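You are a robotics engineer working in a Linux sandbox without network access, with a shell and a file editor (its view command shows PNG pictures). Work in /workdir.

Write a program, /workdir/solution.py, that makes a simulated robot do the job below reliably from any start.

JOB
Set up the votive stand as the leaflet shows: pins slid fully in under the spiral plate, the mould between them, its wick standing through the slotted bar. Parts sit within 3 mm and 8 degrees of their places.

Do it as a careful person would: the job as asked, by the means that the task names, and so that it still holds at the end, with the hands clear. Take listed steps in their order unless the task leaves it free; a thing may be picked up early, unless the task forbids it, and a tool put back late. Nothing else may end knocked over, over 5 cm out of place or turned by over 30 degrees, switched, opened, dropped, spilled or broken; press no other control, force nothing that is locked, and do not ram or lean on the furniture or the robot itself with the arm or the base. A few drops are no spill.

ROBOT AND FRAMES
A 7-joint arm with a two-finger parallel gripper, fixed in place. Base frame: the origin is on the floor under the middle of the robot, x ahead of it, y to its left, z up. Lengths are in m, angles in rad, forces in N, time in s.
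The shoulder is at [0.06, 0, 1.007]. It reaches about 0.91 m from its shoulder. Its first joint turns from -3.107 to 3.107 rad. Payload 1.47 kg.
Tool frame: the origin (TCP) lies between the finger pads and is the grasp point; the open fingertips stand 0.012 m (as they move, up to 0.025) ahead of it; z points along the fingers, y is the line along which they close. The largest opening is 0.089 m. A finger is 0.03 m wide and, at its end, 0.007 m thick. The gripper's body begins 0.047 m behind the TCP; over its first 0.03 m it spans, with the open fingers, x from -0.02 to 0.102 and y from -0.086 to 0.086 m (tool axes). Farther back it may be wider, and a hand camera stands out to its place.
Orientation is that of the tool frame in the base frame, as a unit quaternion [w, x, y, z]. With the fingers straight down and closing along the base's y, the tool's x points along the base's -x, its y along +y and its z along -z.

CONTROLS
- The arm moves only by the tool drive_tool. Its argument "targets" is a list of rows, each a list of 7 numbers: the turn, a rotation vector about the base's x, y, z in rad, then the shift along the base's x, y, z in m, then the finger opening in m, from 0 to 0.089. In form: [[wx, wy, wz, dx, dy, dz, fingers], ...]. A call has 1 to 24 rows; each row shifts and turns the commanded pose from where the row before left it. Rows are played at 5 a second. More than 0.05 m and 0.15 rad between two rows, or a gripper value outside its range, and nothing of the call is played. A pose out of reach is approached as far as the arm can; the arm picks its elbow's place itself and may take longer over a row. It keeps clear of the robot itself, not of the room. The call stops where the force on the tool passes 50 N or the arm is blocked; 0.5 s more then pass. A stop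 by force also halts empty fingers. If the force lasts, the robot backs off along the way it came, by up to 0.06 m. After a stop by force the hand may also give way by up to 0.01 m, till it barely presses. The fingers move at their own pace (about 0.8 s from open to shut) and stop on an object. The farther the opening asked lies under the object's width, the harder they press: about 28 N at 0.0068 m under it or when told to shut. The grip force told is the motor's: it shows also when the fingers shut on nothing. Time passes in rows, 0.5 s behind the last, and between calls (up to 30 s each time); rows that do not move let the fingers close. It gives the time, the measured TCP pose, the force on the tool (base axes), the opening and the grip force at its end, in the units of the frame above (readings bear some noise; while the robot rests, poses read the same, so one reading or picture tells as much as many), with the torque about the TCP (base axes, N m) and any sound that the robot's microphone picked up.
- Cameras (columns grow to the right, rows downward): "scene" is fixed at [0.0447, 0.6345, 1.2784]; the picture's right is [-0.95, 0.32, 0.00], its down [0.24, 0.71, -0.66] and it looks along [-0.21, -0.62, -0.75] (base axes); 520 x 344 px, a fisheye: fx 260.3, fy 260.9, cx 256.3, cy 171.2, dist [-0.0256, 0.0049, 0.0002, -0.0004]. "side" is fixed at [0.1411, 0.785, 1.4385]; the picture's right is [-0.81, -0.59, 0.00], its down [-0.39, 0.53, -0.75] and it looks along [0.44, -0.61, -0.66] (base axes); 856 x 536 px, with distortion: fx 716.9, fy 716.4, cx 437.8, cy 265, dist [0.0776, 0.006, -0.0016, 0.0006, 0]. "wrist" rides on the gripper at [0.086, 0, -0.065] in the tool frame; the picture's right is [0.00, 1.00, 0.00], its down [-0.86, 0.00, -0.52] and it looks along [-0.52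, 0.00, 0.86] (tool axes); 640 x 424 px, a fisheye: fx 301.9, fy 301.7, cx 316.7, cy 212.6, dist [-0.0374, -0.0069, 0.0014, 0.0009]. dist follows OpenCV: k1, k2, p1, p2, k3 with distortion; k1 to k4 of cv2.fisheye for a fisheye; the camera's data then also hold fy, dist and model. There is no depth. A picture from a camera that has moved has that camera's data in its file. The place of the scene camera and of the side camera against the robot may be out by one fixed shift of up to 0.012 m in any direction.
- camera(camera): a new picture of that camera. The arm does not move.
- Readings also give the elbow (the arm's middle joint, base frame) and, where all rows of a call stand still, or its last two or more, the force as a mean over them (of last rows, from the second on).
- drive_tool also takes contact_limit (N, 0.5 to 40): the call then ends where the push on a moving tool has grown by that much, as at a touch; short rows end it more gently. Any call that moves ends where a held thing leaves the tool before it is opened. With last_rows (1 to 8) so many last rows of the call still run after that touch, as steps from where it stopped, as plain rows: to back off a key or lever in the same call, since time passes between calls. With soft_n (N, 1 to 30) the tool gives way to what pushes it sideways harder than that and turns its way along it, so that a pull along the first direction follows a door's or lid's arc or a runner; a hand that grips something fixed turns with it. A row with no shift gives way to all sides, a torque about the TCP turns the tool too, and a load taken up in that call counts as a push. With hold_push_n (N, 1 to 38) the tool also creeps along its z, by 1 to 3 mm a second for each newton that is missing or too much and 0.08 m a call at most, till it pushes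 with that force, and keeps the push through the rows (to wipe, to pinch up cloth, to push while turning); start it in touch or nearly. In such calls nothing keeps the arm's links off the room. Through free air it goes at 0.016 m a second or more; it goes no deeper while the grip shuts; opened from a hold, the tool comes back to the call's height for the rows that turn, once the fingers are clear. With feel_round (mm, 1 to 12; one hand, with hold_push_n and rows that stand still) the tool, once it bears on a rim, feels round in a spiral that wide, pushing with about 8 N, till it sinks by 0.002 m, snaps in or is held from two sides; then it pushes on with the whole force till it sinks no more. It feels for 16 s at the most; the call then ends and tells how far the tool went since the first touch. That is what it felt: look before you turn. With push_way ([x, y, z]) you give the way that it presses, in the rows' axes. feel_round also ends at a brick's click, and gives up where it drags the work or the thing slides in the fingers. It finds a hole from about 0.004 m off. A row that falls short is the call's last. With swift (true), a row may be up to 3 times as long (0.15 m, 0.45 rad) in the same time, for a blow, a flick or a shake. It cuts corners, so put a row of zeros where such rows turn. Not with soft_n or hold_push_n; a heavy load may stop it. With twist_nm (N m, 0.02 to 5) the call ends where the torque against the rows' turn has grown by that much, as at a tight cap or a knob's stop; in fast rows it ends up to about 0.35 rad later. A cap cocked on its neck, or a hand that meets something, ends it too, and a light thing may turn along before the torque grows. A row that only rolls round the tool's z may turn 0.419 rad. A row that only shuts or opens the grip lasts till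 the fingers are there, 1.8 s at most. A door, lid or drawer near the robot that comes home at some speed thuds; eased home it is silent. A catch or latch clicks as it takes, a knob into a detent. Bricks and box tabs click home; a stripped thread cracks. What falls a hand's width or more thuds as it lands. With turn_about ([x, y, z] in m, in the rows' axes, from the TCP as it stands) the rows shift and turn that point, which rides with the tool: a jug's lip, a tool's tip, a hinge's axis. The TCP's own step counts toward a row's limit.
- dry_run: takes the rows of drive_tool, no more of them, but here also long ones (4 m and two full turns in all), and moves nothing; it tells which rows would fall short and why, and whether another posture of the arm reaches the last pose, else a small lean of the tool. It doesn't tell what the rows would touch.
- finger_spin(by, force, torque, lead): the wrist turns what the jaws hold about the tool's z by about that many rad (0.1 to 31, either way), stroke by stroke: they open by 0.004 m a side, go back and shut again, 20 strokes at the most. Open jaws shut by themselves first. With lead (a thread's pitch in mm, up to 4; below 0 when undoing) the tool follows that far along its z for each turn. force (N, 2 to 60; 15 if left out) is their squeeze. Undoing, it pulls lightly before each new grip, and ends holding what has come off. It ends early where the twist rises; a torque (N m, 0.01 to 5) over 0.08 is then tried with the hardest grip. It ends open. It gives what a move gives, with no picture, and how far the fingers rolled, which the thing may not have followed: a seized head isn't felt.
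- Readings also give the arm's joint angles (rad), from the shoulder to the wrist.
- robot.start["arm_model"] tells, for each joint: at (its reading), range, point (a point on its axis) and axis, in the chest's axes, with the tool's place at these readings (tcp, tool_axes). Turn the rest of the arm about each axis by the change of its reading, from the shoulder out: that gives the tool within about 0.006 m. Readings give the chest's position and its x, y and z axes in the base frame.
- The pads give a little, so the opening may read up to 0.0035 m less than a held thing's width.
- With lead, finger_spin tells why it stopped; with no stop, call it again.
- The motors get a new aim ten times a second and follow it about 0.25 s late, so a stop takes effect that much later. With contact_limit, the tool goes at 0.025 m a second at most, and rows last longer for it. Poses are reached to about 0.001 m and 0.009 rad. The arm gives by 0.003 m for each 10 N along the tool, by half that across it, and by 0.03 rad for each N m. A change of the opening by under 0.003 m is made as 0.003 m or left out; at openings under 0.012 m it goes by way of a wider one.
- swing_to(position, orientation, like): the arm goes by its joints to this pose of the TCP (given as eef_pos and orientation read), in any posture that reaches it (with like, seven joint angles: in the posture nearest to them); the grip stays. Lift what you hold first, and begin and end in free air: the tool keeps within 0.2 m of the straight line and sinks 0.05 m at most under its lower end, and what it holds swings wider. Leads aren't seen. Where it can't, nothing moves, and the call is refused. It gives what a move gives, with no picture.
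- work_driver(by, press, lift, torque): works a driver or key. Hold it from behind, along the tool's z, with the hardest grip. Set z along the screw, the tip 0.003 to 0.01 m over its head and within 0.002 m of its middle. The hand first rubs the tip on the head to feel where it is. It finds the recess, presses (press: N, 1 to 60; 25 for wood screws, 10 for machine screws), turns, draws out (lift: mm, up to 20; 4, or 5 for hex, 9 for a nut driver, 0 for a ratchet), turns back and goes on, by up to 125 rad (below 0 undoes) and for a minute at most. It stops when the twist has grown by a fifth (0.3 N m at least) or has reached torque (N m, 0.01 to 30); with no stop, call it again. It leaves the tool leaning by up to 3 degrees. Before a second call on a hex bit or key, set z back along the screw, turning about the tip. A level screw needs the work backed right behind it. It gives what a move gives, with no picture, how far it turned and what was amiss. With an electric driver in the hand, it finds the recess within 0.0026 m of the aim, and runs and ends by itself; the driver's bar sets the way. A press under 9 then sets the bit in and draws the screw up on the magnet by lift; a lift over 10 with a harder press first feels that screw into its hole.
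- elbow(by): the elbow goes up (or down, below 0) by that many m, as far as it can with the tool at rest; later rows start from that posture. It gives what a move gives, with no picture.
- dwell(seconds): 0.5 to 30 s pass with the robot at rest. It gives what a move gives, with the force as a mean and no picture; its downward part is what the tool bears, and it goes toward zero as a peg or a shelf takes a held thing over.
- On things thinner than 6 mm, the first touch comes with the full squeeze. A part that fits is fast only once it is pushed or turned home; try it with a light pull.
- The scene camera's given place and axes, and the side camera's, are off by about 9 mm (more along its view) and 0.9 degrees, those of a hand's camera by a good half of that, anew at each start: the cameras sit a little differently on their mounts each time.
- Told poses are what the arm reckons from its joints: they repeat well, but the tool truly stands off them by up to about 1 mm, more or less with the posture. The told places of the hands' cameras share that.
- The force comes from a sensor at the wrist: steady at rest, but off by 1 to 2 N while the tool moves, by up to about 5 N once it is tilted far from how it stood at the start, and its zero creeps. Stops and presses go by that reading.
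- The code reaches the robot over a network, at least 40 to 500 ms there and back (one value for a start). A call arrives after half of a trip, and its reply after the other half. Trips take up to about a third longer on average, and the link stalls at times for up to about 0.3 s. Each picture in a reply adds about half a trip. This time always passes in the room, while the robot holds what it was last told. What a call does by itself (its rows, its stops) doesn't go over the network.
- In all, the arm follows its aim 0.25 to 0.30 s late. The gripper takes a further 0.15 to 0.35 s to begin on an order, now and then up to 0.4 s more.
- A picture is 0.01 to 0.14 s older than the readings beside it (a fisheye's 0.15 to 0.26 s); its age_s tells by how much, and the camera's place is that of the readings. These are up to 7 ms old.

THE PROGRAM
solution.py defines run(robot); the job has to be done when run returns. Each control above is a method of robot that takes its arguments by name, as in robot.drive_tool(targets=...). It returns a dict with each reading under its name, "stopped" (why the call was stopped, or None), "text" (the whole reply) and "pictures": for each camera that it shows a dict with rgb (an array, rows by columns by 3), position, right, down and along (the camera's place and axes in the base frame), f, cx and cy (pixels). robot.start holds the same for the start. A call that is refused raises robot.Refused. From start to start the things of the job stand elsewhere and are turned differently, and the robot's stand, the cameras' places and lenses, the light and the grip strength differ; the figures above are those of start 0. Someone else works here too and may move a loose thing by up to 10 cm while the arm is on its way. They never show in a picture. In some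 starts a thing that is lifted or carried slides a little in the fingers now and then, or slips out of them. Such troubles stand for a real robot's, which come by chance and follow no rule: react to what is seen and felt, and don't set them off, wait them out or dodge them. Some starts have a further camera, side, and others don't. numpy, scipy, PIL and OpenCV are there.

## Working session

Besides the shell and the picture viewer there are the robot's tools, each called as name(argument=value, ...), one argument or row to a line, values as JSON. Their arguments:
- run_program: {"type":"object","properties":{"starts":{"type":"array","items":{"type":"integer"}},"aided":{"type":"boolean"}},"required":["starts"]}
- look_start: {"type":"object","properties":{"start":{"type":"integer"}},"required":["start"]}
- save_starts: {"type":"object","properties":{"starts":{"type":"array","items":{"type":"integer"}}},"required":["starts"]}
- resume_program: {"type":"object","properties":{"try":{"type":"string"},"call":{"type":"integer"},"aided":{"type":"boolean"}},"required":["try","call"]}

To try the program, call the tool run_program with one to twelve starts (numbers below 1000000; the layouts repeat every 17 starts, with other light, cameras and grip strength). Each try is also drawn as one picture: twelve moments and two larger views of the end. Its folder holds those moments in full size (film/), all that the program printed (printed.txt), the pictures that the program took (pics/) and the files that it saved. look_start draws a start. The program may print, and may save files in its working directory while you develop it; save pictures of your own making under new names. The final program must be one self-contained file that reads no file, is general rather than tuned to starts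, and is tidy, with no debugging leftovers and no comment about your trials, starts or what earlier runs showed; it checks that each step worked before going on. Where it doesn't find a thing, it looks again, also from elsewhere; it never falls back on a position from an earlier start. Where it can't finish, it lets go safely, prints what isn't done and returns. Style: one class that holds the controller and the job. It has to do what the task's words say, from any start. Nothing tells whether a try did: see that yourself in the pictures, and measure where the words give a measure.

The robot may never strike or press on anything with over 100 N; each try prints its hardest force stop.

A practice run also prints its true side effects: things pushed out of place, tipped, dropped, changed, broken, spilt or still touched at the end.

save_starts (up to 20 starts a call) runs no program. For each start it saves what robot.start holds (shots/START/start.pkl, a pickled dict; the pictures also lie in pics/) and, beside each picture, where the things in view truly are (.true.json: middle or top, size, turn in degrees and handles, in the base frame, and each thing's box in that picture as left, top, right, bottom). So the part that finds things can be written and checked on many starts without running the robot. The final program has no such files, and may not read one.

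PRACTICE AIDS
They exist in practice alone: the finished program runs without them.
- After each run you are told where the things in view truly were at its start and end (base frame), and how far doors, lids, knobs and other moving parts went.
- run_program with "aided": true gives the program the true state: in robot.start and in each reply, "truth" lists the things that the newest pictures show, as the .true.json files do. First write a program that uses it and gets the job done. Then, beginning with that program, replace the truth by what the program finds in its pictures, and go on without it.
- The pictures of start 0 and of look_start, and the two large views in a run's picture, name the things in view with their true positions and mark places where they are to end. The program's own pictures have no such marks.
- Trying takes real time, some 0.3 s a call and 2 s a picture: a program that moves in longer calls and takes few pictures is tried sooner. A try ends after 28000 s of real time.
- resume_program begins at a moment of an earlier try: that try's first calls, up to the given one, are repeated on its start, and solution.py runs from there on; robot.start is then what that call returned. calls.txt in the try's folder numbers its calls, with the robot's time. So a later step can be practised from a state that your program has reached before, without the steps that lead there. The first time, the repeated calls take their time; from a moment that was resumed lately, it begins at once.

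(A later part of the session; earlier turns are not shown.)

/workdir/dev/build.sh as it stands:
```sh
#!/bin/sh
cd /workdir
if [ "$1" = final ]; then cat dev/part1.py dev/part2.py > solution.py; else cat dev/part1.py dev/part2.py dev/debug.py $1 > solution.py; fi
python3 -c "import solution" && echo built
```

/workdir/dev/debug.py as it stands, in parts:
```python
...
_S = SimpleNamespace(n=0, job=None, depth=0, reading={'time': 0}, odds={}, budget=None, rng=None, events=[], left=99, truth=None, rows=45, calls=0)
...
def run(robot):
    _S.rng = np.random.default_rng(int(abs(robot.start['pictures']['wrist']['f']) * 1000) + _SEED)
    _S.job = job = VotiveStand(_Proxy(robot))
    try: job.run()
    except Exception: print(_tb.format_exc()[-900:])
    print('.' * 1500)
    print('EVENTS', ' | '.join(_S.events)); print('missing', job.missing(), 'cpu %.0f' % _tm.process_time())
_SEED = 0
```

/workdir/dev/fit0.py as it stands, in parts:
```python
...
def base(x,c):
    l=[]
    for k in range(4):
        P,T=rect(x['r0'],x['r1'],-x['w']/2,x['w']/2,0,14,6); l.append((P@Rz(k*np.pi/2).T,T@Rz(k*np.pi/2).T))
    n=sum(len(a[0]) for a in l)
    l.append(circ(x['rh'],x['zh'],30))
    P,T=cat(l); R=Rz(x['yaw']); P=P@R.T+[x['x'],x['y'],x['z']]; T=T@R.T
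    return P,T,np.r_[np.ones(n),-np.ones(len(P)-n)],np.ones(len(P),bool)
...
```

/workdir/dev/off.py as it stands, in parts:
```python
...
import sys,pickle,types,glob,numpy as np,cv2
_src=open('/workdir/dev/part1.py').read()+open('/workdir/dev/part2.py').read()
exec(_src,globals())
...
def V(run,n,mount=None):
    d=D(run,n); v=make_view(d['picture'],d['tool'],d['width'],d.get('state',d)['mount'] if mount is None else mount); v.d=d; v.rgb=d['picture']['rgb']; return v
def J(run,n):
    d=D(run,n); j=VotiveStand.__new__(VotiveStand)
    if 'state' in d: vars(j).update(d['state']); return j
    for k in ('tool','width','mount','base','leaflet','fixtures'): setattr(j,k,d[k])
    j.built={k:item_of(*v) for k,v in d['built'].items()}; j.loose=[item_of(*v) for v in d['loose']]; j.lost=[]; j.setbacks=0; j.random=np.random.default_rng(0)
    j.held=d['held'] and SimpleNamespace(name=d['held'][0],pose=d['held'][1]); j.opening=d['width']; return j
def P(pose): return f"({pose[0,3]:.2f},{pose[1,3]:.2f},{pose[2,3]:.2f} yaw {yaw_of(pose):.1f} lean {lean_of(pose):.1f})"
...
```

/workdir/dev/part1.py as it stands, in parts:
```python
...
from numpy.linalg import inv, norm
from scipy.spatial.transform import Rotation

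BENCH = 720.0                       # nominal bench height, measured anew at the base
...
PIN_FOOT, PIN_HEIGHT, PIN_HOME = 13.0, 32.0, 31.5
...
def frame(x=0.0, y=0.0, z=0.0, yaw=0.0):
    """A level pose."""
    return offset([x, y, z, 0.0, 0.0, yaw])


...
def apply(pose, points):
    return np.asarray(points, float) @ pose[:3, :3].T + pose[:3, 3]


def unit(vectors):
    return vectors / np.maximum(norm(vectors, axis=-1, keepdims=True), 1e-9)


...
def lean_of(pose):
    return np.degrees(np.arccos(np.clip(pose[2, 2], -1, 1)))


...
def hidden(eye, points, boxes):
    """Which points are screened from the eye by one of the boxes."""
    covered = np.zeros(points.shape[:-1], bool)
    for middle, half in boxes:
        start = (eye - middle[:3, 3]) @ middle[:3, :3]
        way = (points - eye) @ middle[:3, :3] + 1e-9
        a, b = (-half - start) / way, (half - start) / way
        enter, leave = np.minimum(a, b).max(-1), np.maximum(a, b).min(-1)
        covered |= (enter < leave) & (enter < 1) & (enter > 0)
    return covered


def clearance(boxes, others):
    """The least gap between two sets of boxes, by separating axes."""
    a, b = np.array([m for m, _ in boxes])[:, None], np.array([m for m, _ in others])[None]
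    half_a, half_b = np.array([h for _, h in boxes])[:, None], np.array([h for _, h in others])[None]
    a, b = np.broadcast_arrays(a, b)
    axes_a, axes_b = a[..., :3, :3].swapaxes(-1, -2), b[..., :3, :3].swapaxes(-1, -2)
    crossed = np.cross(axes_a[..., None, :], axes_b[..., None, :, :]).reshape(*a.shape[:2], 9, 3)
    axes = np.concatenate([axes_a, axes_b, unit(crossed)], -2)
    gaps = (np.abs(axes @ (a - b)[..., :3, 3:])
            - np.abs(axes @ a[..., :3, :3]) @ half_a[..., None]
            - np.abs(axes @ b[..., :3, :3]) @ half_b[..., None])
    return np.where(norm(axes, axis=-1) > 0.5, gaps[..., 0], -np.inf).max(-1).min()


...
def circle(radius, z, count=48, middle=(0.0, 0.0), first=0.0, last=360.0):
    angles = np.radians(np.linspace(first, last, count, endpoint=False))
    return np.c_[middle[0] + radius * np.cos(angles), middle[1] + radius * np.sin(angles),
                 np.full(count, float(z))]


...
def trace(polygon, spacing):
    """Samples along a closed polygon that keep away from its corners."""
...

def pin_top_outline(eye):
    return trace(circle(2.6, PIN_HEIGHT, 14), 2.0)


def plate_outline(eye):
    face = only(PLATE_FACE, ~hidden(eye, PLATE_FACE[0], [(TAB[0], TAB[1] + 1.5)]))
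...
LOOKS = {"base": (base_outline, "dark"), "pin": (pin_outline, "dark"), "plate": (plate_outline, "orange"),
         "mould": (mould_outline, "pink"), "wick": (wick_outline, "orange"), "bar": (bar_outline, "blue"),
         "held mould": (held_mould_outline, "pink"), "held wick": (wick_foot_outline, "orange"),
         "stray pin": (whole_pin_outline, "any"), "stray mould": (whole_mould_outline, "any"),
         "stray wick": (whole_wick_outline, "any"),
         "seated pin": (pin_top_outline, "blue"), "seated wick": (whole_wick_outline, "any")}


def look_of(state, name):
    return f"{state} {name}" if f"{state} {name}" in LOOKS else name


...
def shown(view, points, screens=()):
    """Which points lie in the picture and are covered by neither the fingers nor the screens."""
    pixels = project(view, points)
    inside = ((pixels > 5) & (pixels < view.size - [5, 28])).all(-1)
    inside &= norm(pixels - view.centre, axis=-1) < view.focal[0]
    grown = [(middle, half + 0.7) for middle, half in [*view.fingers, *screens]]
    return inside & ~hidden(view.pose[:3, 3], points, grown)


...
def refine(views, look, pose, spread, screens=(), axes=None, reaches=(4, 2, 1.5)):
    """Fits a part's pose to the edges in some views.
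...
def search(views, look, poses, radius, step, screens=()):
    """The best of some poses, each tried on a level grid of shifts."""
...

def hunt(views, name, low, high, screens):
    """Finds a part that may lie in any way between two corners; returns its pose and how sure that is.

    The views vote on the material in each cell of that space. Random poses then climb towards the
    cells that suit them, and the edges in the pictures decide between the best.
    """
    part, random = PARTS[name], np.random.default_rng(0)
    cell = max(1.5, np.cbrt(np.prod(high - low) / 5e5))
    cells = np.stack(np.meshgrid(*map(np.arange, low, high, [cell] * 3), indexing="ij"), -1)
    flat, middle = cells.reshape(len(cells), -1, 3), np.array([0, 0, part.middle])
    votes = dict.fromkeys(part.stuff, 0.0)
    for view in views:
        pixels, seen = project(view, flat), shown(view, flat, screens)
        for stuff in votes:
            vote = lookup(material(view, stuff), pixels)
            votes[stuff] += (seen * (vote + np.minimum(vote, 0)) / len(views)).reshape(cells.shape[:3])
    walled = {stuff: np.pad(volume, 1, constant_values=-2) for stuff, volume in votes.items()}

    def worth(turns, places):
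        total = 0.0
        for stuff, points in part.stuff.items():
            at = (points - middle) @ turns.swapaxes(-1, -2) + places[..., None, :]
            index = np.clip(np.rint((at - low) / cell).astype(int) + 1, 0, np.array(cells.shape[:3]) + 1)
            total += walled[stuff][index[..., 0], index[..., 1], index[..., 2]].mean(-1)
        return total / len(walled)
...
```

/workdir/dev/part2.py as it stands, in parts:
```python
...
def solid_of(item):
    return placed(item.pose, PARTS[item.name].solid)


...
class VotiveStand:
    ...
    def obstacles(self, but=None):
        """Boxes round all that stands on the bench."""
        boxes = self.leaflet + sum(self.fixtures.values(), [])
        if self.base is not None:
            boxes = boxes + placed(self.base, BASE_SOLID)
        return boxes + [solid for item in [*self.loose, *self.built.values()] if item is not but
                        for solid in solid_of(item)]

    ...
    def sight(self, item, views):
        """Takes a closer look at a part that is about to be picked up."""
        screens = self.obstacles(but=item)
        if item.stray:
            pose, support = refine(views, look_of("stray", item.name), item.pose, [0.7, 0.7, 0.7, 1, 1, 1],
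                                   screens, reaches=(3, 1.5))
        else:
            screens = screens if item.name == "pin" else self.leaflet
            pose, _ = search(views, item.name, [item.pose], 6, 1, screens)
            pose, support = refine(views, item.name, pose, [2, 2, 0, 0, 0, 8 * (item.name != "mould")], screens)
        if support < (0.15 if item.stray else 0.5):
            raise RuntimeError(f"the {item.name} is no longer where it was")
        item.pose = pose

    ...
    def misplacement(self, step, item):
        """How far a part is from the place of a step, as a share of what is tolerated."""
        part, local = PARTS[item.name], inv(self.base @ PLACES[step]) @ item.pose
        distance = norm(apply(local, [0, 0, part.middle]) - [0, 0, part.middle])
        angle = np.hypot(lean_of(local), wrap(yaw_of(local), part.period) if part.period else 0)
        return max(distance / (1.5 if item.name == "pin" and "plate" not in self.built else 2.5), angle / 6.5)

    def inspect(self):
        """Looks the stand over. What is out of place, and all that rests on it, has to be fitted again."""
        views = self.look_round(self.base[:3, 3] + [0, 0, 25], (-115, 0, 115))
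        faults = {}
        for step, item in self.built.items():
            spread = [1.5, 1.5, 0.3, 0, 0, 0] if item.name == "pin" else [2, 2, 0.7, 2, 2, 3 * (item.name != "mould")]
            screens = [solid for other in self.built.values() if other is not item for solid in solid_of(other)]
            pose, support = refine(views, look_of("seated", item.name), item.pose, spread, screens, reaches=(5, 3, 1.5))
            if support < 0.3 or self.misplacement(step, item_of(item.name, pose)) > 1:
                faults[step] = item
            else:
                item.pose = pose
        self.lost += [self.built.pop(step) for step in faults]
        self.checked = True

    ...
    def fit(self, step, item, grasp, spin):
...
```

View /tmp/m.png

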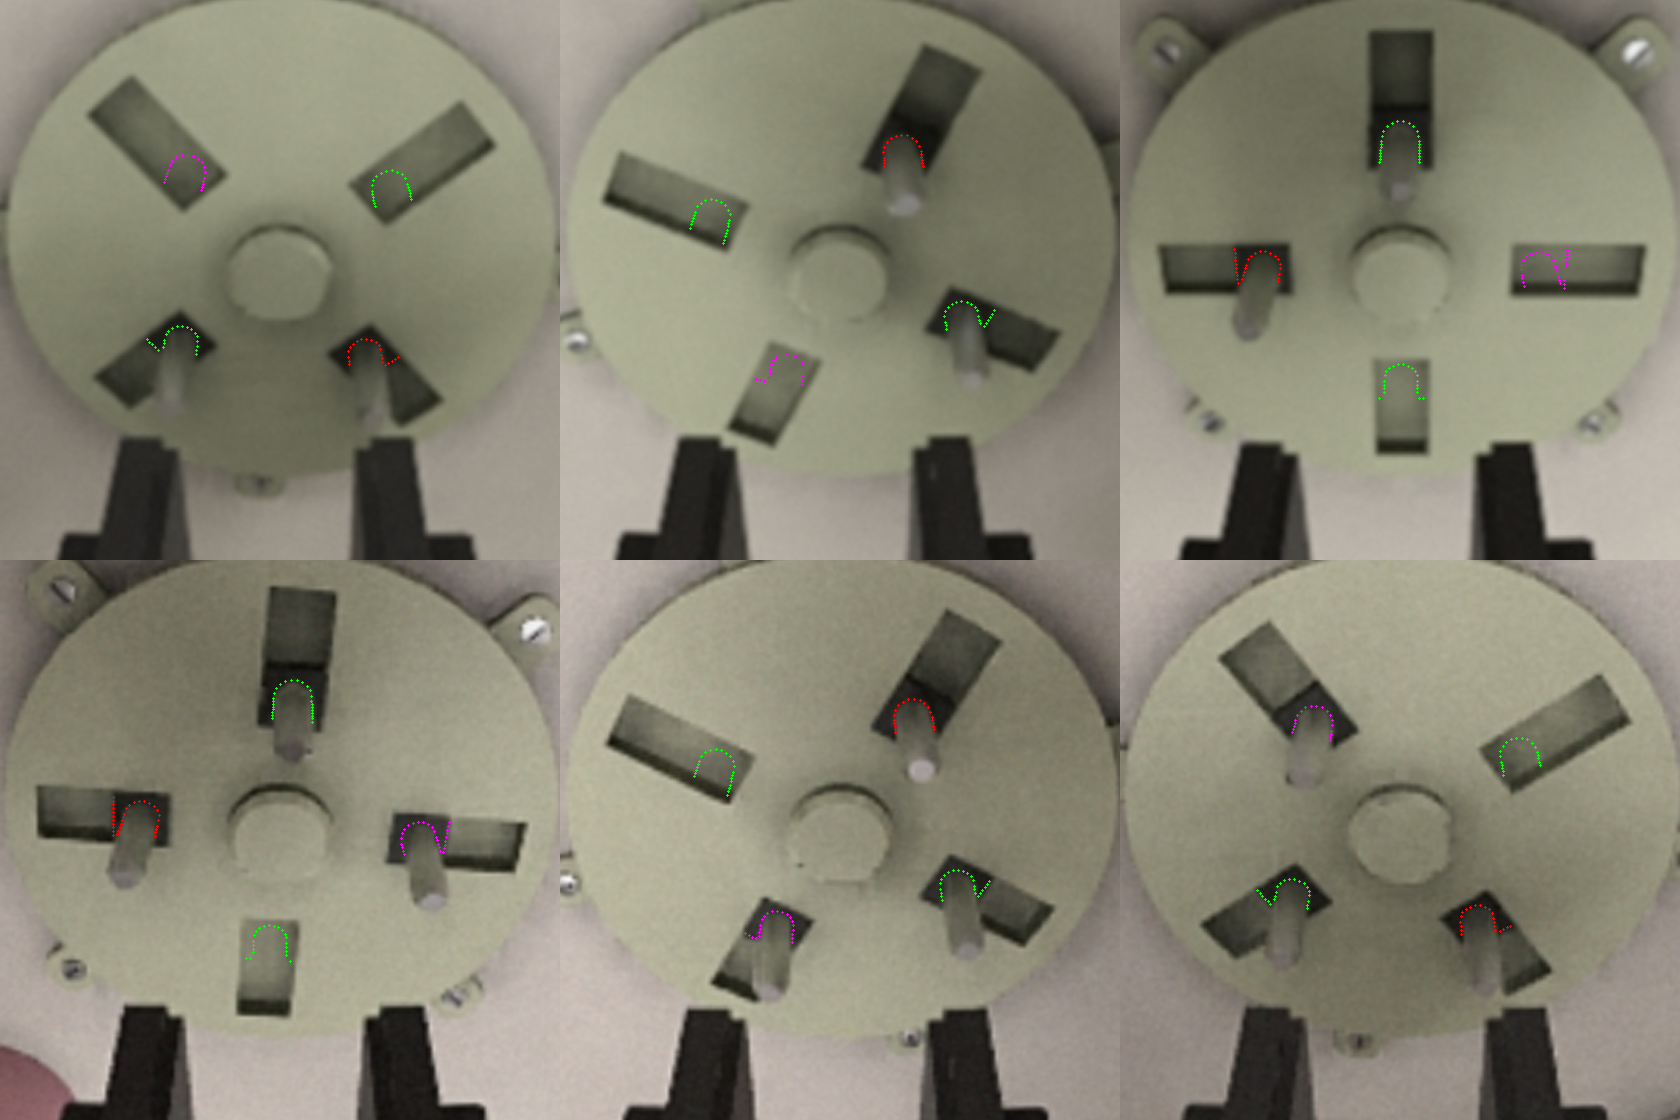

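```bash
cd /workdir; python3 - <<'E'
p=open('dev/part1.py').read()
def rep(a,b):
    global p
    assert p.count(a)==1,(p.count(a),a)
    p=p.replace(a,b)
rep('''def pin_top_outline(eye):
    return trace(circle(2.6, PIN_HEIGHT, 14), 2.0)


''','')
rep('''         "stray wick": (whole_wick_outline, "any"),
         "seated pin": (pin_top_outline, "blue"), "seated wick": (whole_wick_outline, "any")}


def look_of(state, name):
    return f"{state} {name}" if f"{state} {name}" in LOOKS else name
''','''         "stray wick": (whole_wick_outline, "any"), "seated wick": (whole_wick_outline, "any")}


def look_of(state, name):
    return f"{state} {name}" if f"{state} {name}" in LOOKS else name
''')
rep('''def clearance(boxes, others):''','''def inside(points, boxes):
    """Which points lie well within one of the boxes."""
    return np.any([(np.abs(apply(inv(middle), points)) < half - 0.5).all(-1) for middle, half in boxes], 0)


def clearance(boxes, others):''')
rep('''    inside = ((pixels > 5) & (pixels < view.size - [5, 28])).all(-1)
    inside &= norm(pixels - view.centre, axis=-1) < view.focal[0]
    grown = [(middle, half + 0.7) for middle, half in [*view.fingers, *screens]]
    return inside & ~hidden(view.pose[:3, 3], points, grown)''','''    framed = ((pixels > 5) & (pixels < view.size - [5, 28])).all(-1)
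    framed &= norm(pixels - view.centre, axis=-1) < view.focal[0]
    grown = [(middle, half + 0.7) for middle, half in [*view.fingers, *screens]]
    return framed & ~hidden(view.pose[:3, 3], points, grown)''')
rep('''    covered = np.zeros(points.shape[:-1], bool)
    for middle, half in boxes:
        start = (eye - middle[:3, 3]) @ middle[:3, :3]
        way = (points - eye) @ middle[:3, :3] + 1e-9
        a, b = (-half - start) / way, (half - start) / way
        enter, leave = np.minimum(a, b).max(-1), np.maximum(a, b).min(-1)
        covered |= (enter < leave) & (enter < 1) & (enter > 0)
    return covered
''','''    rays = (points - eye).reshape(-1, 3)
    ways, covered = unit(rays), np.zeros(len(rays), bool)
    for middle, half in boxes:
        centre = middle[:3, 3] - eye
        near = np.flatnonzero((ways @ centre) ** 2 > centre @ centre - half @ half)
        start, way = -centre @ middle[:3, :3], rays[near] @ middle[:3, :3] + 1e-9
        a, b = (-half - start) / way, (half - start) / way
        enter, leave = np.minimum(a, b).max(-1), np.maximum(a, b).min(-1)
        covered[near] |= (enter < leave) & (enter < 1) & (enter > 0)
    return covered.reshape(points.shape[:-1])
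''')
rep('''    votes = dict.fromkeys(part.stuff, 0.0)
''','''    votes = dict.fromkeys(part.stuff, -2.0 * inside(cells, screens))
''')
rep('''            votes[stuff] += (seen * (vote + np.minimum(vote, 0)) / len(views)).reshape(cells.shape[:3])
''','''            votes[stuff] = votes[stuff] + (seen * (vote + np.minimum(vote, 0)) / len(views)).reshape(cells.shape[:3])
    if name == "pin" and (standing := standing_pin(views, cells, votes["black"], screens))[1] > 0.7:
        return standing
''')
rep('''def hunt(views, name, low, high, screens):''','''def standing_pin(views, cells, black, screens):
    """The best fit of an upright pin to the blackest cells: its shaft then mirrors the ground and hardly shows."""
    size = np.rint(np.array([9, 9, 4]) / (cells[1, 1, 1] - cells[0, 0, 0])).astype(int)
    black, fits = uniform_filter(black, np.maximum(size, 1)), []
    for _ in range(3):
        spot = cells.reshape(-1, 3)[np.argmax(black)]
        black = np.where(norm(cells - spot, axis=-1) < 8, -np.inf, black)
        pose, _ = search(views, "pin", [frame(*(spot - [0, 0, depth]), yaw) for yaw in range(0, 90, 10)
                                        for depth in (2, 5)], 4, 1, screens)
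        fits.append(refine(views, "pin", pose, [2, 2, 2, 5, 5, 8], screens))
    return max(fits, key=lambda fit: fit[1])


def hunt(views, name, low, high, screens):''')
rep('''from scipy.spatial.transform import Rotation
''','''from scipy.ndimage import uniform_filter
from scipy.spatial.transform import Rotation
''')
open('dev/part1.py','w').write(p)
p=open('dev/part2.py').read()
rep('''        if item.stray:
            pose, support = refine(views, look_of("stray", item.name), item.pose, [0.7, 0.7, 0.7, 1, 1, 1],
                                   screens, reaches=(3, 1.5))
''','''        if item.stray:
            look = "pin" if item.name == "pin" and lean_of(item.pose) < 15 else look_of("stray", item.name)
            pose, support = refine(views, look, item.pose, [0.7, 0.7, 0.7, 1, 1, 1], screens, reaches=(3, 1.5))
''')
rep('''        for step, item in self.built.items():
            spread = [1.5, 1.5, 0.3, 0, 0, 0] if item.name == "pin" else [2, 2, 0.7, 2, 2, 3 * (item.name != "mould")]
            screens = [solid for other in self.built.values() if other is not item for solid in solid_of(other)]
            pose, support = refine(views, look_of("seated", item.name), item.pose, spread, screens, reaches=(5, 3, 1.5))
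            if support < 0.3 or''','''        for step, item in self.built.items():
            if item.name == "pin" and "plate" in self.built:        # the plate's slots keep the pins in place
                continue
            spread = [1.5, 0.3, 0.2, 0, 0, 1] if item.name == "pin" else [2, 2, 0.7, 2, 2, 3 * (item.name != "mould")]
            pose, support = refine(views, look_of("seated", item.name), item.pose, spread, self.obstacles(but=item),
                                   reaches=(5, 3, 1.5))
            if support < 0.55 or''')
rep('''max(distance / (1.5 if item.name == "pin" and "plate" not in self.built else 2.5), angle / 6.5)''','''max(distance / (1.5 if item.name == "pin" else 2.5), angle / 6.5)''')
open('dev/part2.py','w').write(p)
E
cat > /tmp/a.py <<'E'
import sys,time; sys.path.insert(0,'dev')
from off import *
for run,ns,spot in (((12,2),range(28,33),(587,219)),((12,2),range(33,38),(608,243)),((12,0),range(39,44),(586,269)),((12,0),range(64,69),(554,300))):
    j=J(run,ns[0]); views=[V(run,n) for n in ns]; spot=np.array([*spot,j.base[2,3]]); t=time.time()
    pose,trust=hunt(views,'pin',spot-[70,70,0],spot+[70,70,60],j.obstacles())
    print(run,list(j.built),P(pose),'%.2f'%trust,time.time()-t)
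E
python3 /tmp/a.py; python3 dev/t_hunt.py 11 0,3,4 pin | grep -v pick
```

```text
(12, 2) ['second pin'] (586.85,219.05,722.85 yaw 0.9 lean 0.8) 0.96 3.655268669128418
(12, 2) ['second pin'] (586.67,219.15,722.75 yaw 3.3 lean 1.1) 0.86 3.709357976913452
(12, 0) ['second pin', 'third pin'] (585.43,268.90,722.87 yaw 0.7 lean 0.2) 0.94 3.748392343521118
(12, 0) ['second pin'] (585.76,268.90,722.79 yaw 90.3 lean 2.5) 0.93 3.7386040687561035
(11, 0) pin err [-1.2 -0.5 -1.6] tilt 70/70 trust 0.89 7.3s
(11, 0) pin err [-1.   0.1 -1.3] tilt 73/74 trust 0.93 7.0s
(11, 0) pin err [-0.8 -0.6 -0.4] tilt 1/0 trust 0.96 2.8s
(11, 3) pin err [-0.5  0.1 -0.8] tilt 74/71 trust 0.80 7.0s
(11, 3) pin err [-0.1 -1.  -1.2] tilt 89/86 trust 0.91 7.1s
(11, 3) pin err [-0.  -1.   0.8] tilt 81/86 trust 0.85 6.5s
(11, 3) pin err [-0.6 -0.   0.7] tilt 1/0 trust 0.99 2.6s
(11, 4) pin err [-0.4  0.7 -0.7] tilt 86/81 trust 0.72 6.3s
(11, 4) pin err [ 0.3 -0.  -0.1] tilt 83/82 trust 0.81 6.7s
(11, 4) pin err [ 0.8 -0.3  0.9] tilt 79/82 trust 0.70 6.4s
(11, 4) pin err [-0.7  0.7  0.9] tilt 2/0 trust 0.96 2.6s
```

```bash
cd /workdir; python3 - <<'E'
p=open('dev/part2.py').read()
a='''distance = norm(apply(local, [0, 0, part.middle]) - [0, 0, part.middle])'''
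assert a in p
p=p.replace(a,'''distance = norm((apply(local, [0, 0, part.middle]) - [0, 0, part.middle]) * [1, 1, 0.7])''')
open('dev/part2.py','w').write(p)
p=open('dev/debug.py').read()
p=p.replace("print('.' * 1500)\n","print('.' * 10)\n    _S.events = [e for k, e in enumerate(_S.events) if k < 2 or not e == _S.events[k - 1] == _S.events[k - 2]]\n    print(' ' * 1900)\n")
open('dev/debug.py','w').write(p)
E
dev/build.sh
```

```text
built
```

run_program(
  starts=[0,2],
  aided=true,
)

```text
start 0: the program ran to its end; ended at 1380 s after 797 calls; force stops 0; side effects: none; picture: runs/013_start0/film.png
truly, at the start (base frame, m): sliding pin middle [0.518, 0.394, 0.736], turned -93.0 degrees; sliding pin middle [0.538, 0.477, 0.736], turned -67.0 degrees; sliding pin middle [0.456, 0.396, 0.736], turned -72.0 degrees; sliding pin middle [0.653, 0.503, 0.736], turned -82.0 degrees; spiral plate middle [0.454, 0.151, 0.733], turned -120.0 degrees; votive mould middle [0.666, 0.411, 0.745], turned 107.0 degrees; short wooden wick middle [0.672, 0.175, 0.763], turned -90.0 degrees; slotted bar middle [0.672, 0.065, 0.735], turned -90.0 degrees
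truly, at the end (base frame, m): sliding pin middle [0.587, 0.332, 0.739], turned -90.0 degrees; sliding pin middle [0.554, 0.301, 0.739], turned -90.0 degrees; sliding pin middle [0.618, 0.3, 0.739], turned -90.0 degrees; sliding pin middle [0.587, 0.269, 0.739], turned -90.0 degrees; spiral plate middle [0.586, 0.292, 0.743], turned -92.0 degrees; votive mould middle [0.587, 0.3, 0.761], turned 107.0 degrees; short wooden wick middle [0.587, 0.301, 0.781], turned -90.0 degrees; slotted bar middle [0.672, 0.065, 0.735], turned -90.0 degrees; votive stand leaflet middle [0.817, 0.288, 0.848], turned -88.0 degrees
0.1 force 0.1 F [1.0, -0.7, -0.6] 
Not done: wick, bar.
..........
                                                                                                                                                                                                                                                                                                                                                                                                                                                                                                                                                                                                                                                                                                                                                                                                                                                                                                                                                                                                                                                                                                                                                                                                                                                                                                                                                                                                                                                                                                                                                                                                                                                                                                                                                                              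                                                                                                                                                                                              
EVENTS +first | +second | +third | !the pin does not go into its place | down | hunt pin l1 z3 t0.98 | faults pin | hunt pin l2 z6 t0.89 | +third | +fourth | faults pin,pin | hunt pin l2 z6 t0.93 | hunt pin l2 z6 t0.89 | down | hunt pin l0 z3 t0.99 | +first | faults pin | hunt pin l2 z6 t0.89 | +second | +fourth | faults pin | hunt pin l2 z6 t0.92 | +third | +plate | +mould | +wick | faults wick | hunt wick l179 z89 t-0.02 | !there is no room to take the wick | !there is no room to take the wick
missing ['wick', 'bar'] cpu 85

start 2: the program ran to its end; ended at 796 s after 435 calls; force stops 0; side effects: none; picture: runs/013_start2/film.png
truly, at the start (base frame, m): sliding pin middle [0.627, 0.399, 0.736], turned -56.0 degrees; sliding pin middle [0.509, 0.401, 0.736], turned -107.0 degrees; sliding pin middle [0.475, 0.328, 0.736], turned -112.0 degrees; sliding pin middle [0.641, 0.434, 0.736], turned -82.0 degrees; spiral plate middle [0.445, 0.071, 0.733], turned 70.0 degrees; votive mould middle [0.705, 0.436, 0.745], turned 106.0 degrees; short wooden wick middle [0.672, 0.125, 0.763], turned -90.0 degrees; slotted bar middle [0.672, 0.008, 0.735], turned -88.0 degrees
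truly, at the end (base frame, m): sliding pin middle [0.618, 0.25, 0.739], turned 0.0 degrees; sliding pin middle [0.555, 0.25, 0.739], turned -89.0 degrees; sliding pin middle [0.587, 0.219, 0.739], turned -89.0 degrees; sliding pin middle [0.587, 0.282, 0.739], turned 0.0 degrees; spiral plate middle [0.587, 0.242, 0.743], turned -92.0 degrees; votive mould middle [0.586, 0.25, 0.761], turned 91.0 degrees; short wooden wick middle [0.587, 0.25, 0.781], turned -90.0 degrees; slotted bar middle [0.672, 0.008, 0.735], turned -88.0 degrees; votive stand leaflet middle [0.87, 0.228, 0.848], turned -91.0 degrees
 survey bar(672.0,7.3,730.5 y91.9 l0.0) wick(586.2,249.9,718.5 y89.5 l0.0) (cpu 1.7)
[ 789.6|433] plan_fitting wick NONE 
[ 789.6|433] !! there is no room to take the wick
Setback: there is no room to take the wick.
[ 793.6|434] set_fingers 40.0 -> 39.9 force 0.1 F [-0.4, -0.3, 0.2] 
Not done: wick, bar.
..........
                                                                                                                                                                                                                                                                                                                                                                                                                                                                                                                                                                                                                                                                                                                                                                                                                                                                                                                                                                                                                                                                                                                                                                                                                                                                                                                                                                                                                                                                                                                          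                                                                                                                                                                                                                                                                                                                                                                                                                                                  
EVENTS +first | +second | +third | +fourth | !the plate is no longer where it was | hunt plate l0 z-1 t1.31 | +plate | +mould | +wick | faults wick | hunt wick l127 z115 t-0.15 | !there is no room to take the wick | !there is no room to take the wick
missing ['wick', 'bar'] cpu 54
```

```bash
cd /workdir; grep -n "seated\|inspect\|!!\|HUNT" runs/013_start2/printed.txt | cut -c1-190 | head -40; echo; grep -n -B12 -A3 "!! the plate is no" runs/013_start2/printed.txt | cut -c1-200;  echo; grep -n -B28 -A3 "!! the pin does not" runs/013_start0/printed.txt | cut -c1-200; grep -n "inspect\|HUNT" -B4 runs/013_start0/printed.txt | grep -v look | cut -c1-190 | head -70
```

```text
50:[ 123.4|70] inspect first pin:0.13 
80:[ 194.6|109] inspect first pin:0.39 second pin:0.15 
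111:[ 262.1|145] inspect first pin:0.35 second pin:0.23 third pin:0.24 
147:[ 340.6|190] inspect first pin:0.43 second pin:0.31 third pin:0.27 fourth pin:0.15 
158:[ 364.8|203] !! the plate is no longer where it was
166:[ 389.6|219] HUNT plate [51, 52, 53, 54, 55] [327.0, -51.0, 719.0] [557.0, 179.0, 831.0] -> (479.0,9.8,718.0 y76.0 l0.3) trust 1.31 err [ -2.   -7.2 -12. ] tilt 0 cpu 5
194:[ 488.1|263] inspect first pin:0.43 second pin:0.31 third pin:0.27 fourth pin:0.15 plate:0.22 
223:[ 559.6|299] inspect first pin:0.43 second pin:0.31 third pin:0.27 fourth pin:0.15 plate:0.24 mould:0.33 
257:[ 644.3|350]    refine seated wick [83, 84, 85] (586.8,250.6,740.5 y-90.1 l0.0) -> (586.8,250.2,740.3 y-90.2 l0.2) support 0.41
258:[ 644.3|350] inspect first pin:0.43 second pin:0.31 third pin:0.27 fourth pin:0.15 plate:0.30 mould:0.33 FAULTS ['wick'] 
265:[ 669.0|366] HUNT wick [86, 87, 88, 89, 90] [472.0, 136.0, 719.0] [702.0, 366.0, 831.0] -> (615.2,219.5,833.6 y-10.5 l126.9) trust -0.15 err [ 5.9 -8.8 29.2] tilt 0 cpu 5
270:[ 687.4|373] !! there is no room to take the wick
276:[ 696.5|379] !! there is no room to take the wick
282:[ 706.8|385] !! there is no room to take the wick
288:[ 716.3|391] !! there is no room to take the wick
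294:[ 727.8|397] !! there is no room to take the wick
300:[ 738.8|403] !! there is no room to take the wick
306:[ 749.1|409] !! there is no room to take the wick
312:[ 759.2|415] !! there is no room to take the wick
318:[ 769.2|421] !! there is no room to take the wick
324:[ 779.4|427] !! there is no room to take the wick
330:[ 789.6|433] !! there is no room to take the wick

146-[ 340.6|190]    refine pin [44, 45, 46] (586.8,282.1,721.5 y89.9 l0.0) -> (586.7,282.2,721.7 y90.0 l0.0) support 0.82
147-[ 340.6|190] inspect first pin:0.43 second pin:0.31 third pin:0.27 fourth pin:0.15 
148-[ 346.9|193] look 47 (465.9,180.8,964.6 h-0.0 p35.6 r0.2) w 21.5 F [-0.4, 0.2, 0.1]
149-[ 350.8|196] look 48 (464.2,400.7,963.9 h0.2 p36.1 r-0.0) w 21.5 F [-0.3, 0.3, 0.1]
150-[ 350.8|196] survey bar(671.9,7.6,730.5 y92.0 l0.0) wick(671.2,125.9,722.5 y-85.1 l0.0) mould(704.5,435.9,718.5 y56.3 l0.0) plate(441.4,64.4,718.5 y71.1 l0.0) 
151-[ 350.8|196] plan_fitting plate place (569.6,188.9,762.4 h74.4 p0.0 r0.0) 
152-[ 350.8|196] TAKE plate (441.4,64.4,718.5 y71.1 l0.0)  tool (477.6,117.2,752.4 h-124.4 p0.0 r0.0)
153-[ 354.4|197] set_fingers 24.0 -> 24.8 force 0.0 F [-0.3, 0.2, 0.1] 
154-[ 361.6|200] look 49 (477.3,116.7,802.4 h-124.8 p-0.1 r0.1) w 24.8 F [-0.6, 0.0, 0.3]
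155-[ 361.6|200]    refine plate [49] (441.4,63.4,718.5 y71.1 l0.0) -> (441.8,63.6,718.5 y70.6 l0.0) support 0.85
156-[ 364.8|203] look 50 (478.7,115.3,777.3 h-124.8 p-0.1 r0.1) w 24.8 F [-0.5, 0.0, 0.3]
157-[ 364.8|203]    refine plate [50] (435.8,58.6,718.5 y70.6 l0.0) -> (435.0,59.0,718.5 y67.0 l0.0) support 0.01
158:[ 364.8|203] !! the plate is no longer where it was
159-Setback: the plate is no longer where it was.
160-[ 366.5|204] set_fingers 24.8 -> 24.8 force 0.0 F [-0.6, 0.1, 0.3] 
161-[ 370.3|207] look 51 (430.2,50.9,860.4 h-130.6 p0.0 r-0.1) w 24.8 F [-0.3, 0.2, 0.3]

274-[ 345.6|204] drive {'contact_limit': 2.5} -> (583.6,328.9,769.4 h93.6 p39.4 r0.1) miss [ 0.2  0.4 10.7] stopped in row 6: F [0.0, 0.5, 0.3] w 8.2  
275-[ 347.9|207] look 48 (583.5,328.8,772.4 h93.5 p39.5 r0.2) w 8.2 F [0.1, 0.2, -0.3]
276-[ 347.9|207]    refine pin [48] (585.7,334.9,731.4 y89.7 l0.6) -> (585.8,335.1,731.4 y88.8 l0.7) support 0.65
277-[ 347.9|207]    refine pin [48] (585.8,332.9,731.5 y89.7 l5.5) -> (586.0,334.9,731.3 y90.3 l4.4) support 0.53
278-[ 347.9|207]    refine pin [48] (585.6,336.9,731.5 y89.7 l4.5) -> (585.6,335.3,731.4 y87.4 l3.9) support 0.47
279-[ 347.9|207]    refine pin [48] (586.0,330.9,731.8 y89.7 l10.5) -> (585.6,332.0,731.6 y88.8 l10.9) support 0.29
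280-[ 347.9|207]    refine pin [48] (585.5,338.9,731.7 y89.7 l9.5) -> (585.2,337.7,731.6 y87.5 l9.2) support 0.32
281-[ 347.9|207]    refine pin [48] (586.1,329.0,732.3 y89.6 l15.5) -> (584.8,328.8,732.3 y89.3 l15.1) support 0.61
282-[ 347.9|207]    refine pin [48] (585.4,340.9,732.2 y89.6 l14.5) -> (585.5,339.2,731.8 y87.4 l14.0) support 0.30
283-[ 347.9|207]    refine pin [48] (585.7,334.9,727.4 y89.7 l0.6) -> (585.8,334.7,727.4 y89.7 l0.7) support 0.69
284-[ 347.9|207]    refine pin [48] (585.8,332.9,727.5 y89.7 l5.5) -> (585.8,334.5,727.4 y90.7 l4.9) support 0.45
285-[ 347.9|207]    refine pin [48] (585.6,336.9,727.5 y89.7 l4.5) -> (585.3,334.8,727.3 y86.9 l3.8) support 0.49
286-[ 347.9|207]    refine pin [48] (586.0,330.9,727.8 y89.7 l10.5) -> (585.8,331.4,727.7 y90.5 l10.7) support 0.26
287-[ 347.9|207]    refine pin [48] (585.5,338.9,727.7 y89.7 l9.5) -> (585.2,337.3,727.5 y87.2 l9.1) support 0.31
288-[ 347.9|207]    refine pin [48] (586.1,329.0,728.3 y89.6 l15.5) -> (584.9,328.1,728.5 y88.9 l16.0) support 0.57
289-[ 347.9|207]    refine pin [48] (585.4,340.9,728.2 y89.6 l14.5) -> (585.3,338.7,727.6 y88.5 l13.8) support 0.25
290-[ 347.9|207]    refine pin [48] (585.7,334.9,723.4 y89.7 l0.6) -> (585.7,334.3,723.4 y89.9 l0.7) support 0.68
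291-[ 347.9|207]    refine pin [48] (585.8,332.9,723.5 y89.7 l5.5) -> (585.1,334.1,723.4 y88.1 l4.8) support 0.57
292-[ 347.9|207]    refine pin [48] (585.6,336.9,723.5 y89.7 l4.5) -> (585.2,334.5,723.3 y87.4 l3.6) support 0.57
293-[ 347.9|207]    refine pin [48] (586.0,330.9,723.8 y89.7 l10.5) -> (585.8,330.7,723.8 y91.5 l10.6) support 0.30
294-[ 347.9|207]    refine pin [48] (585.5,338.9,723.7 y89.7 l9.5) -> (585.1,337.3,723.5 y88.2 l9.1) support 0.33
295-[ 347.9|207]    refine pin [48] (586.1,329.0,724.3 y89.6 l15.5) -> (584.5,329.5,724.1 y88.8 l15.0) support 0.29
296-[ 347.9|207]    refine pin [48] (585.4,340.9,724.2 y89.6 l14.5) -> (585.2,338.3,723.6 y88.4 l13.8) support 0.25
297-[ 350.6|209] settle miss [ 0.11 -0.26 -0.69] turn [-0.13  0.5  -0.3 ] 
298-[ 352.8|210] drive {'contact_limit': 2.5} -> (587.8,328.6,767.9 h93.8 p40.0 r-0.7) miss [1.  0.  9.2] stopped in row 7: F [0.5, 0.5, 1.0] w 8.2  
299-[ 355.2|213] look 49 (586.4,328.8,772.9 h93.8 p39.9 r-0.8) w 8.2 F [0.0, 0.6, 0.3]
300-[ 355.2|213]    refine pin [49] (587.8,335.4,731.9 y89.9 l0.5) -> (588.0,335.5,731.9 y89.4 l0.4) support 0.70
301-[ 355.2|213] feel_in False over 10.21 
302:[ 355.2|213] !! the pin does not go into its place
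303-Setback: the pin does not go into its place.
304-[ 361.1|215] drive {'contact_limit': 3} -> (552.9,413.7,759.4 h85.3 p39.7 r0.0) miss [1.  0.1 9.6] stopped in row 8: F [-0.3, 0.1, 0.3] w 8.2  
305-[ 362.7|216] set_fingers 22.0 -> 21.8 force 0.1 F [-0.4, 0.1, 0.0] 
100-[ 134.4|80]    refine pin [18, 19, 20] (585.7,268.8,721.7 y-90.0 l0.0) -> (585.3,268.6,721.9 y-90.0 l0.0) support 0.91
101:[ 134.4|80] inspect first pin:0.31 
--
129-[ 205.9|117]    refine pin [27, 28, 29] (585.3,268.6,721.9 y-90.0 l0.0) -> (585.5,268.6,722.0 y-89.9 l0.0) support 0.94
130-[ 205.9|117]    refine pin [27, 28, 29] (617.2,300.3,721.7 y0.0 l0.0) -> (617.4,300.3,721.8 y-0.1 l0.0) support 0.85
131:[ 205.9|117] inspect first pin:0.23 second pin:0.15 
--
159-[ 270.8|153]    refine pin [36, 37, 38] (585.5,268.6,722.0 y-89.9 l0.0) -> (585.4,268.9,722.2 y-89.8 l0.0) support 0.76
160-[ 270.8|153]    refine pin [36, 37, 38] (617.4,300.3,721.8 y-0.1 l0.0) -> (617.1,300.4,721.9 y-0.2 l0.0) support 0.95
161-[ 270.8|153]    refine pin [36, 37, 38] (554.2,300.3,721.7 y-180.0 l0.0) -> (553.9,300.3,721.9 y-179.8 l0.0) support 0.84
162:[ 270.8|153] inspect first pin:0.31 second pin:0.12 third pin:0.19 
--
313:[ 393.4|233] HUNT pin [50, 51, 52, 53, 54] [486.0, 350.0, 719.0] [626.0, 490.0, 779.0] -> (553.1,421.4,721.7 y84.8 l0.8) trust 0.98 err [-1.1  0.4  1.7] tilt 0 cpu 3
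--
317-[ 414.1|242]    refine pin [55, 56, 57] (585.4,268.9,722.2 y-89.8 l0.0) -> (586.1,268.8,722.6 y-89.7 l0.0) support 0.73
318-[ 414.1|242]    refine pin [55, 56, 57] (617.1,300.4,721.9 y-0.2 l0.0) -> (617.9,300.6,722.3 y-0.2 l0.0) support 0.63
319-[ 414.1|242]    refine pin [55, 56, 57] (553.9,300.3,721.9 y-179.8 l0.0) -> (554.8,300.3,722.0 y-179.7 l0.0) support 0.54
320:[ 414.1|242] inspect first pin:0.48 second pin:0.56 FAULTS ['pin'] 
--
327:[ 441.3|258] HUNT pin [58, 59, 60, 61, 62] [484.0, 230.0, 719.0] [624.0, 370.0, 779.0] -> (555.0,300.6,724.5 y0.6 l1.6) trust 0.89 err [-0.1  0.2  1.5] tilt 0 cpu 4
--
376-[ 503.6|293]    refine pin [68, 69, 70] (586.1,268.8,722.6 y-89.7 l0.0) -> (586.1,269.4,723.1 y-89.4 l0.0) support 0.77
377-[ 503.6|293]    refine pin [68, 69, 70] (617.9,300.6,722.3 y-0.2 l0.0) -> (617.7,300.8,722.7 y-0.4 l0.0) support 0.78
378-[ 503.6|293]    refine pin [68, 69, 70] (554.2,300.3,721.7 y-180.0 l0.0) -> (554.3,300.5,722.0 y-179.8 l0.0) support 0.76
379:[ 503.6|293] inspect first pin:0.80 second pin:0.67 third pin:0.22 
--
407-[ 574.3|334]    refine pin [77, 78, 79] (586.1,269.4,723.1 y-89.4 l0.0) -> (586.1,269.8,723.7 y-89.3 l0.0) support 0.84
408-[ 574.3|334]    refine pin [77, 78, 79] (617.7,300.8,722.7 y-0.4 l0.0) -> (617.9,300.9,723.2 y-0.5 l0.0) support 0.73
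409-[ 574.3|334]    refine pin [77, 78, 79] (554.3,300.5,722.0 y-179.8 l0.0) -> (555.1,300.4,722.3 y-179.6 l0.0) support 0.56
410-[ 574.3|334]    refine pin [77, 78, 79] (585.6,331.8,721.7 y90.0 l0.0) -> (586.1,332.6,721.9 y90.3 l0.0) support 0.55
411:[ 574.3|334] inspect second pin:0.92 third pin:0.67 FAULTS ['pin', 'pin'] 
--
418:[ 601.6|350] HUNT pin [80, 81, 82, 83, 84] [516.0, 262.0, 719.0] [656.0, 402.0, 779.0] -> (586.7,332.6,725.0 y-0.1 l1.9) trust 0.93 err [-0.8  0.7  2. ] tilt 0 cpu 3
--
425:[ 631.7|366] HUNT pin [85, 86, 87, 88, 89] [516.0, 199.0, 719.0] [656.0, 339.0, 779.0] -> (586.4,269.7,724.7 y88.4 l1.9) trust 0.89 err [-1.   0.5  1.7] tilt 0 cpu 3
--
445:[ 690.4|398] HUNT pin [92, 93, 94, 95, 96] [516.0, 110.0, 719.0] [656.0, 250.0, 779.0] -> (585.8,179.7,721.7 y65.7 l0.2) trust 0.99 err [-0.3  0.7  1.7] tilt 0 cpu 2
--
470-[ 753.7|433]    refine pin [101, 102, 103] (617.9,300.9,723.2 y-0.5 l0.0) -> (617.8,301.1,723.6 y-0.5 l0.0) support 0.80
471-[ 753.7|433]    refine pin [101, 102, 103] (555.1,300.4,722.3 y-179.6 l0.0) -> (555.1,300.5,722.7 y-179.4 l0.0) support 0.63
472-[ 753.7|433]    refine pin [101, 102, 103] (585.7,268.8,721.7 y-90.0 l0.0) -> (586.2,268.8,721.9 y-89.9 l0.0) support 0.78
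473:[ 753.7|433] inspect third pin:0.79 first pin:0.36 FAULTS ['pin'] 
--
480:[ 781.0|449] HUNT pin [104, 105, 106, 107, 108] [548.0, 231.0, 719.0] [688.0, 371.0, 779.0] -> (618.1,301.0,725.0 y89.0 l2.4) trust 0.89 err [-0.   1.7  2. ] tilt 0 cpu 4
--
529-[ 841.8|487]    refine pin [114, 115, 116] (555.1,300.5,722.7 y-179.4 l0.0) -> (554.9,300.4,723.1 y-179.3 l0.0) support 0.71
530-[ 841.8|487]    refine pin [114, 115, 116] (586.2,268.8,721.9 y-89.9 l0.0) -> (586.2,268.9,722.3 y-89.8 l0.0) support 0.66
531-[ 841.8|487]    refine pin [114, 115, 116] (617.2,300.3,721.7 y0.0 l0.0) -> (618.0,300.4,722.1 y0.2 l0.0) support 0.56
532:[ 841.8|487] inspect third pin:0.79 first pin:0.42 second pin:0.60 
--
560-[ 913.5|529]    refine pin [123, 124, 125] (554.9,300.4,723.1 y-179.3 l0.0) -> (555.0,300.5,723.5 y-178.8 l0.0) support 0.86
561-[ 913.5|529]    refine pin [123, 124, 125] (586.2,268.9,722.3 y-89.8 l0.0) -> (586.3,269.3,722.8 y-89.7 l0.0) support 0.75
562-[ 913.5|529]    refine pin [123, 124, 125] (618.0,300.4,722.1 y0.2 l0.0) -> (618.0,300.5,722.5 y-0.0 l0.0) support 0.67
563-[ 913.5|529]    refine pin [123, 124, 125] (585.6,331.8,721.7 y90.0 l0.0) -> (586.0,332.3,721.9 y90.0 l0.0) support 0.65
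564:[ 913.5|529] inspect first pin:0.70 second pin:0.67 fourth pin:0.40 FAULTS ['pin'] 
--
571:[ 940.8|545] HUNT pin [126, 127, 128, 129, 130] [485.0, 230.0, 719.0] [625.0, 370.0, 779.0] -> (555.0,300.6,724.4 y0.9 l1.7) trust 0.92 err [-0.4  0.5  1.4] tilt 0 cpu 4
--
597-[1001.7|579]    refine pin [135, 136, 137] (586.3,269.3,722.8 y-89.7 l0.0) -> (586.3,269.5,723.3 y-89.6 l0.0) support 0.71
598-[1001.7|579]    refine pin [135, 136, 137] (618.0,300.5,722.5 y-0.0 l0.0) -> (617.9,300.6,722.9 y0.0 l0.0) support 0.77
599-[1001.7|579]    refine pin [135, 136, 137] (586.0,332.3,721.9 y90.0 l0.0) -> (586.1,332.4,722.2 y89.8 l0.0) support 0.66
600-[1001.7|579]    refine pin [135, 136, 137] (554.2,300.3,721.7 y-180.0 l0.0) -> (555.0,300.5,722.0 y-179.7 l0.0) support 0.62
601:[1001.7|579] inspect first pin:0.97 second pin:0.76 fourth pin:0.50 third pin:0.57 
--
628-[1079.1|621]    refine plate [144, 145, 146] (585.7,300.3,728.7 y-90.0 l0.0) -> (585.9,301.2,729.9 y-91.9 l0.3) support 0.86
629:[1079.1|621] inspect first pin:0.97 second pin:0.76 fourth pin:0.50 third pin:0.57 plate:0.50 
--
656-[1152.1|662]    refine plate [153, 154, 155] (585.9,301.2,729.9 y-91.9 l0.3) -> (586.3,301.0,729.8 y-91.7 l0.3) support 0.80
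657-[1152.1|662]    refine mould [153, 154, 155] (585.7,300.3,734.7 y-90.0 l0.0) -> (586.2,300.3,735.9 y-90.0 l0.1) support 0.97
658:[1152.1|662] inspect first pin:0.97 second pin:0.76 fourth pin:0.50 third pin:0.57 plate:0.47 mould:0.39 
```

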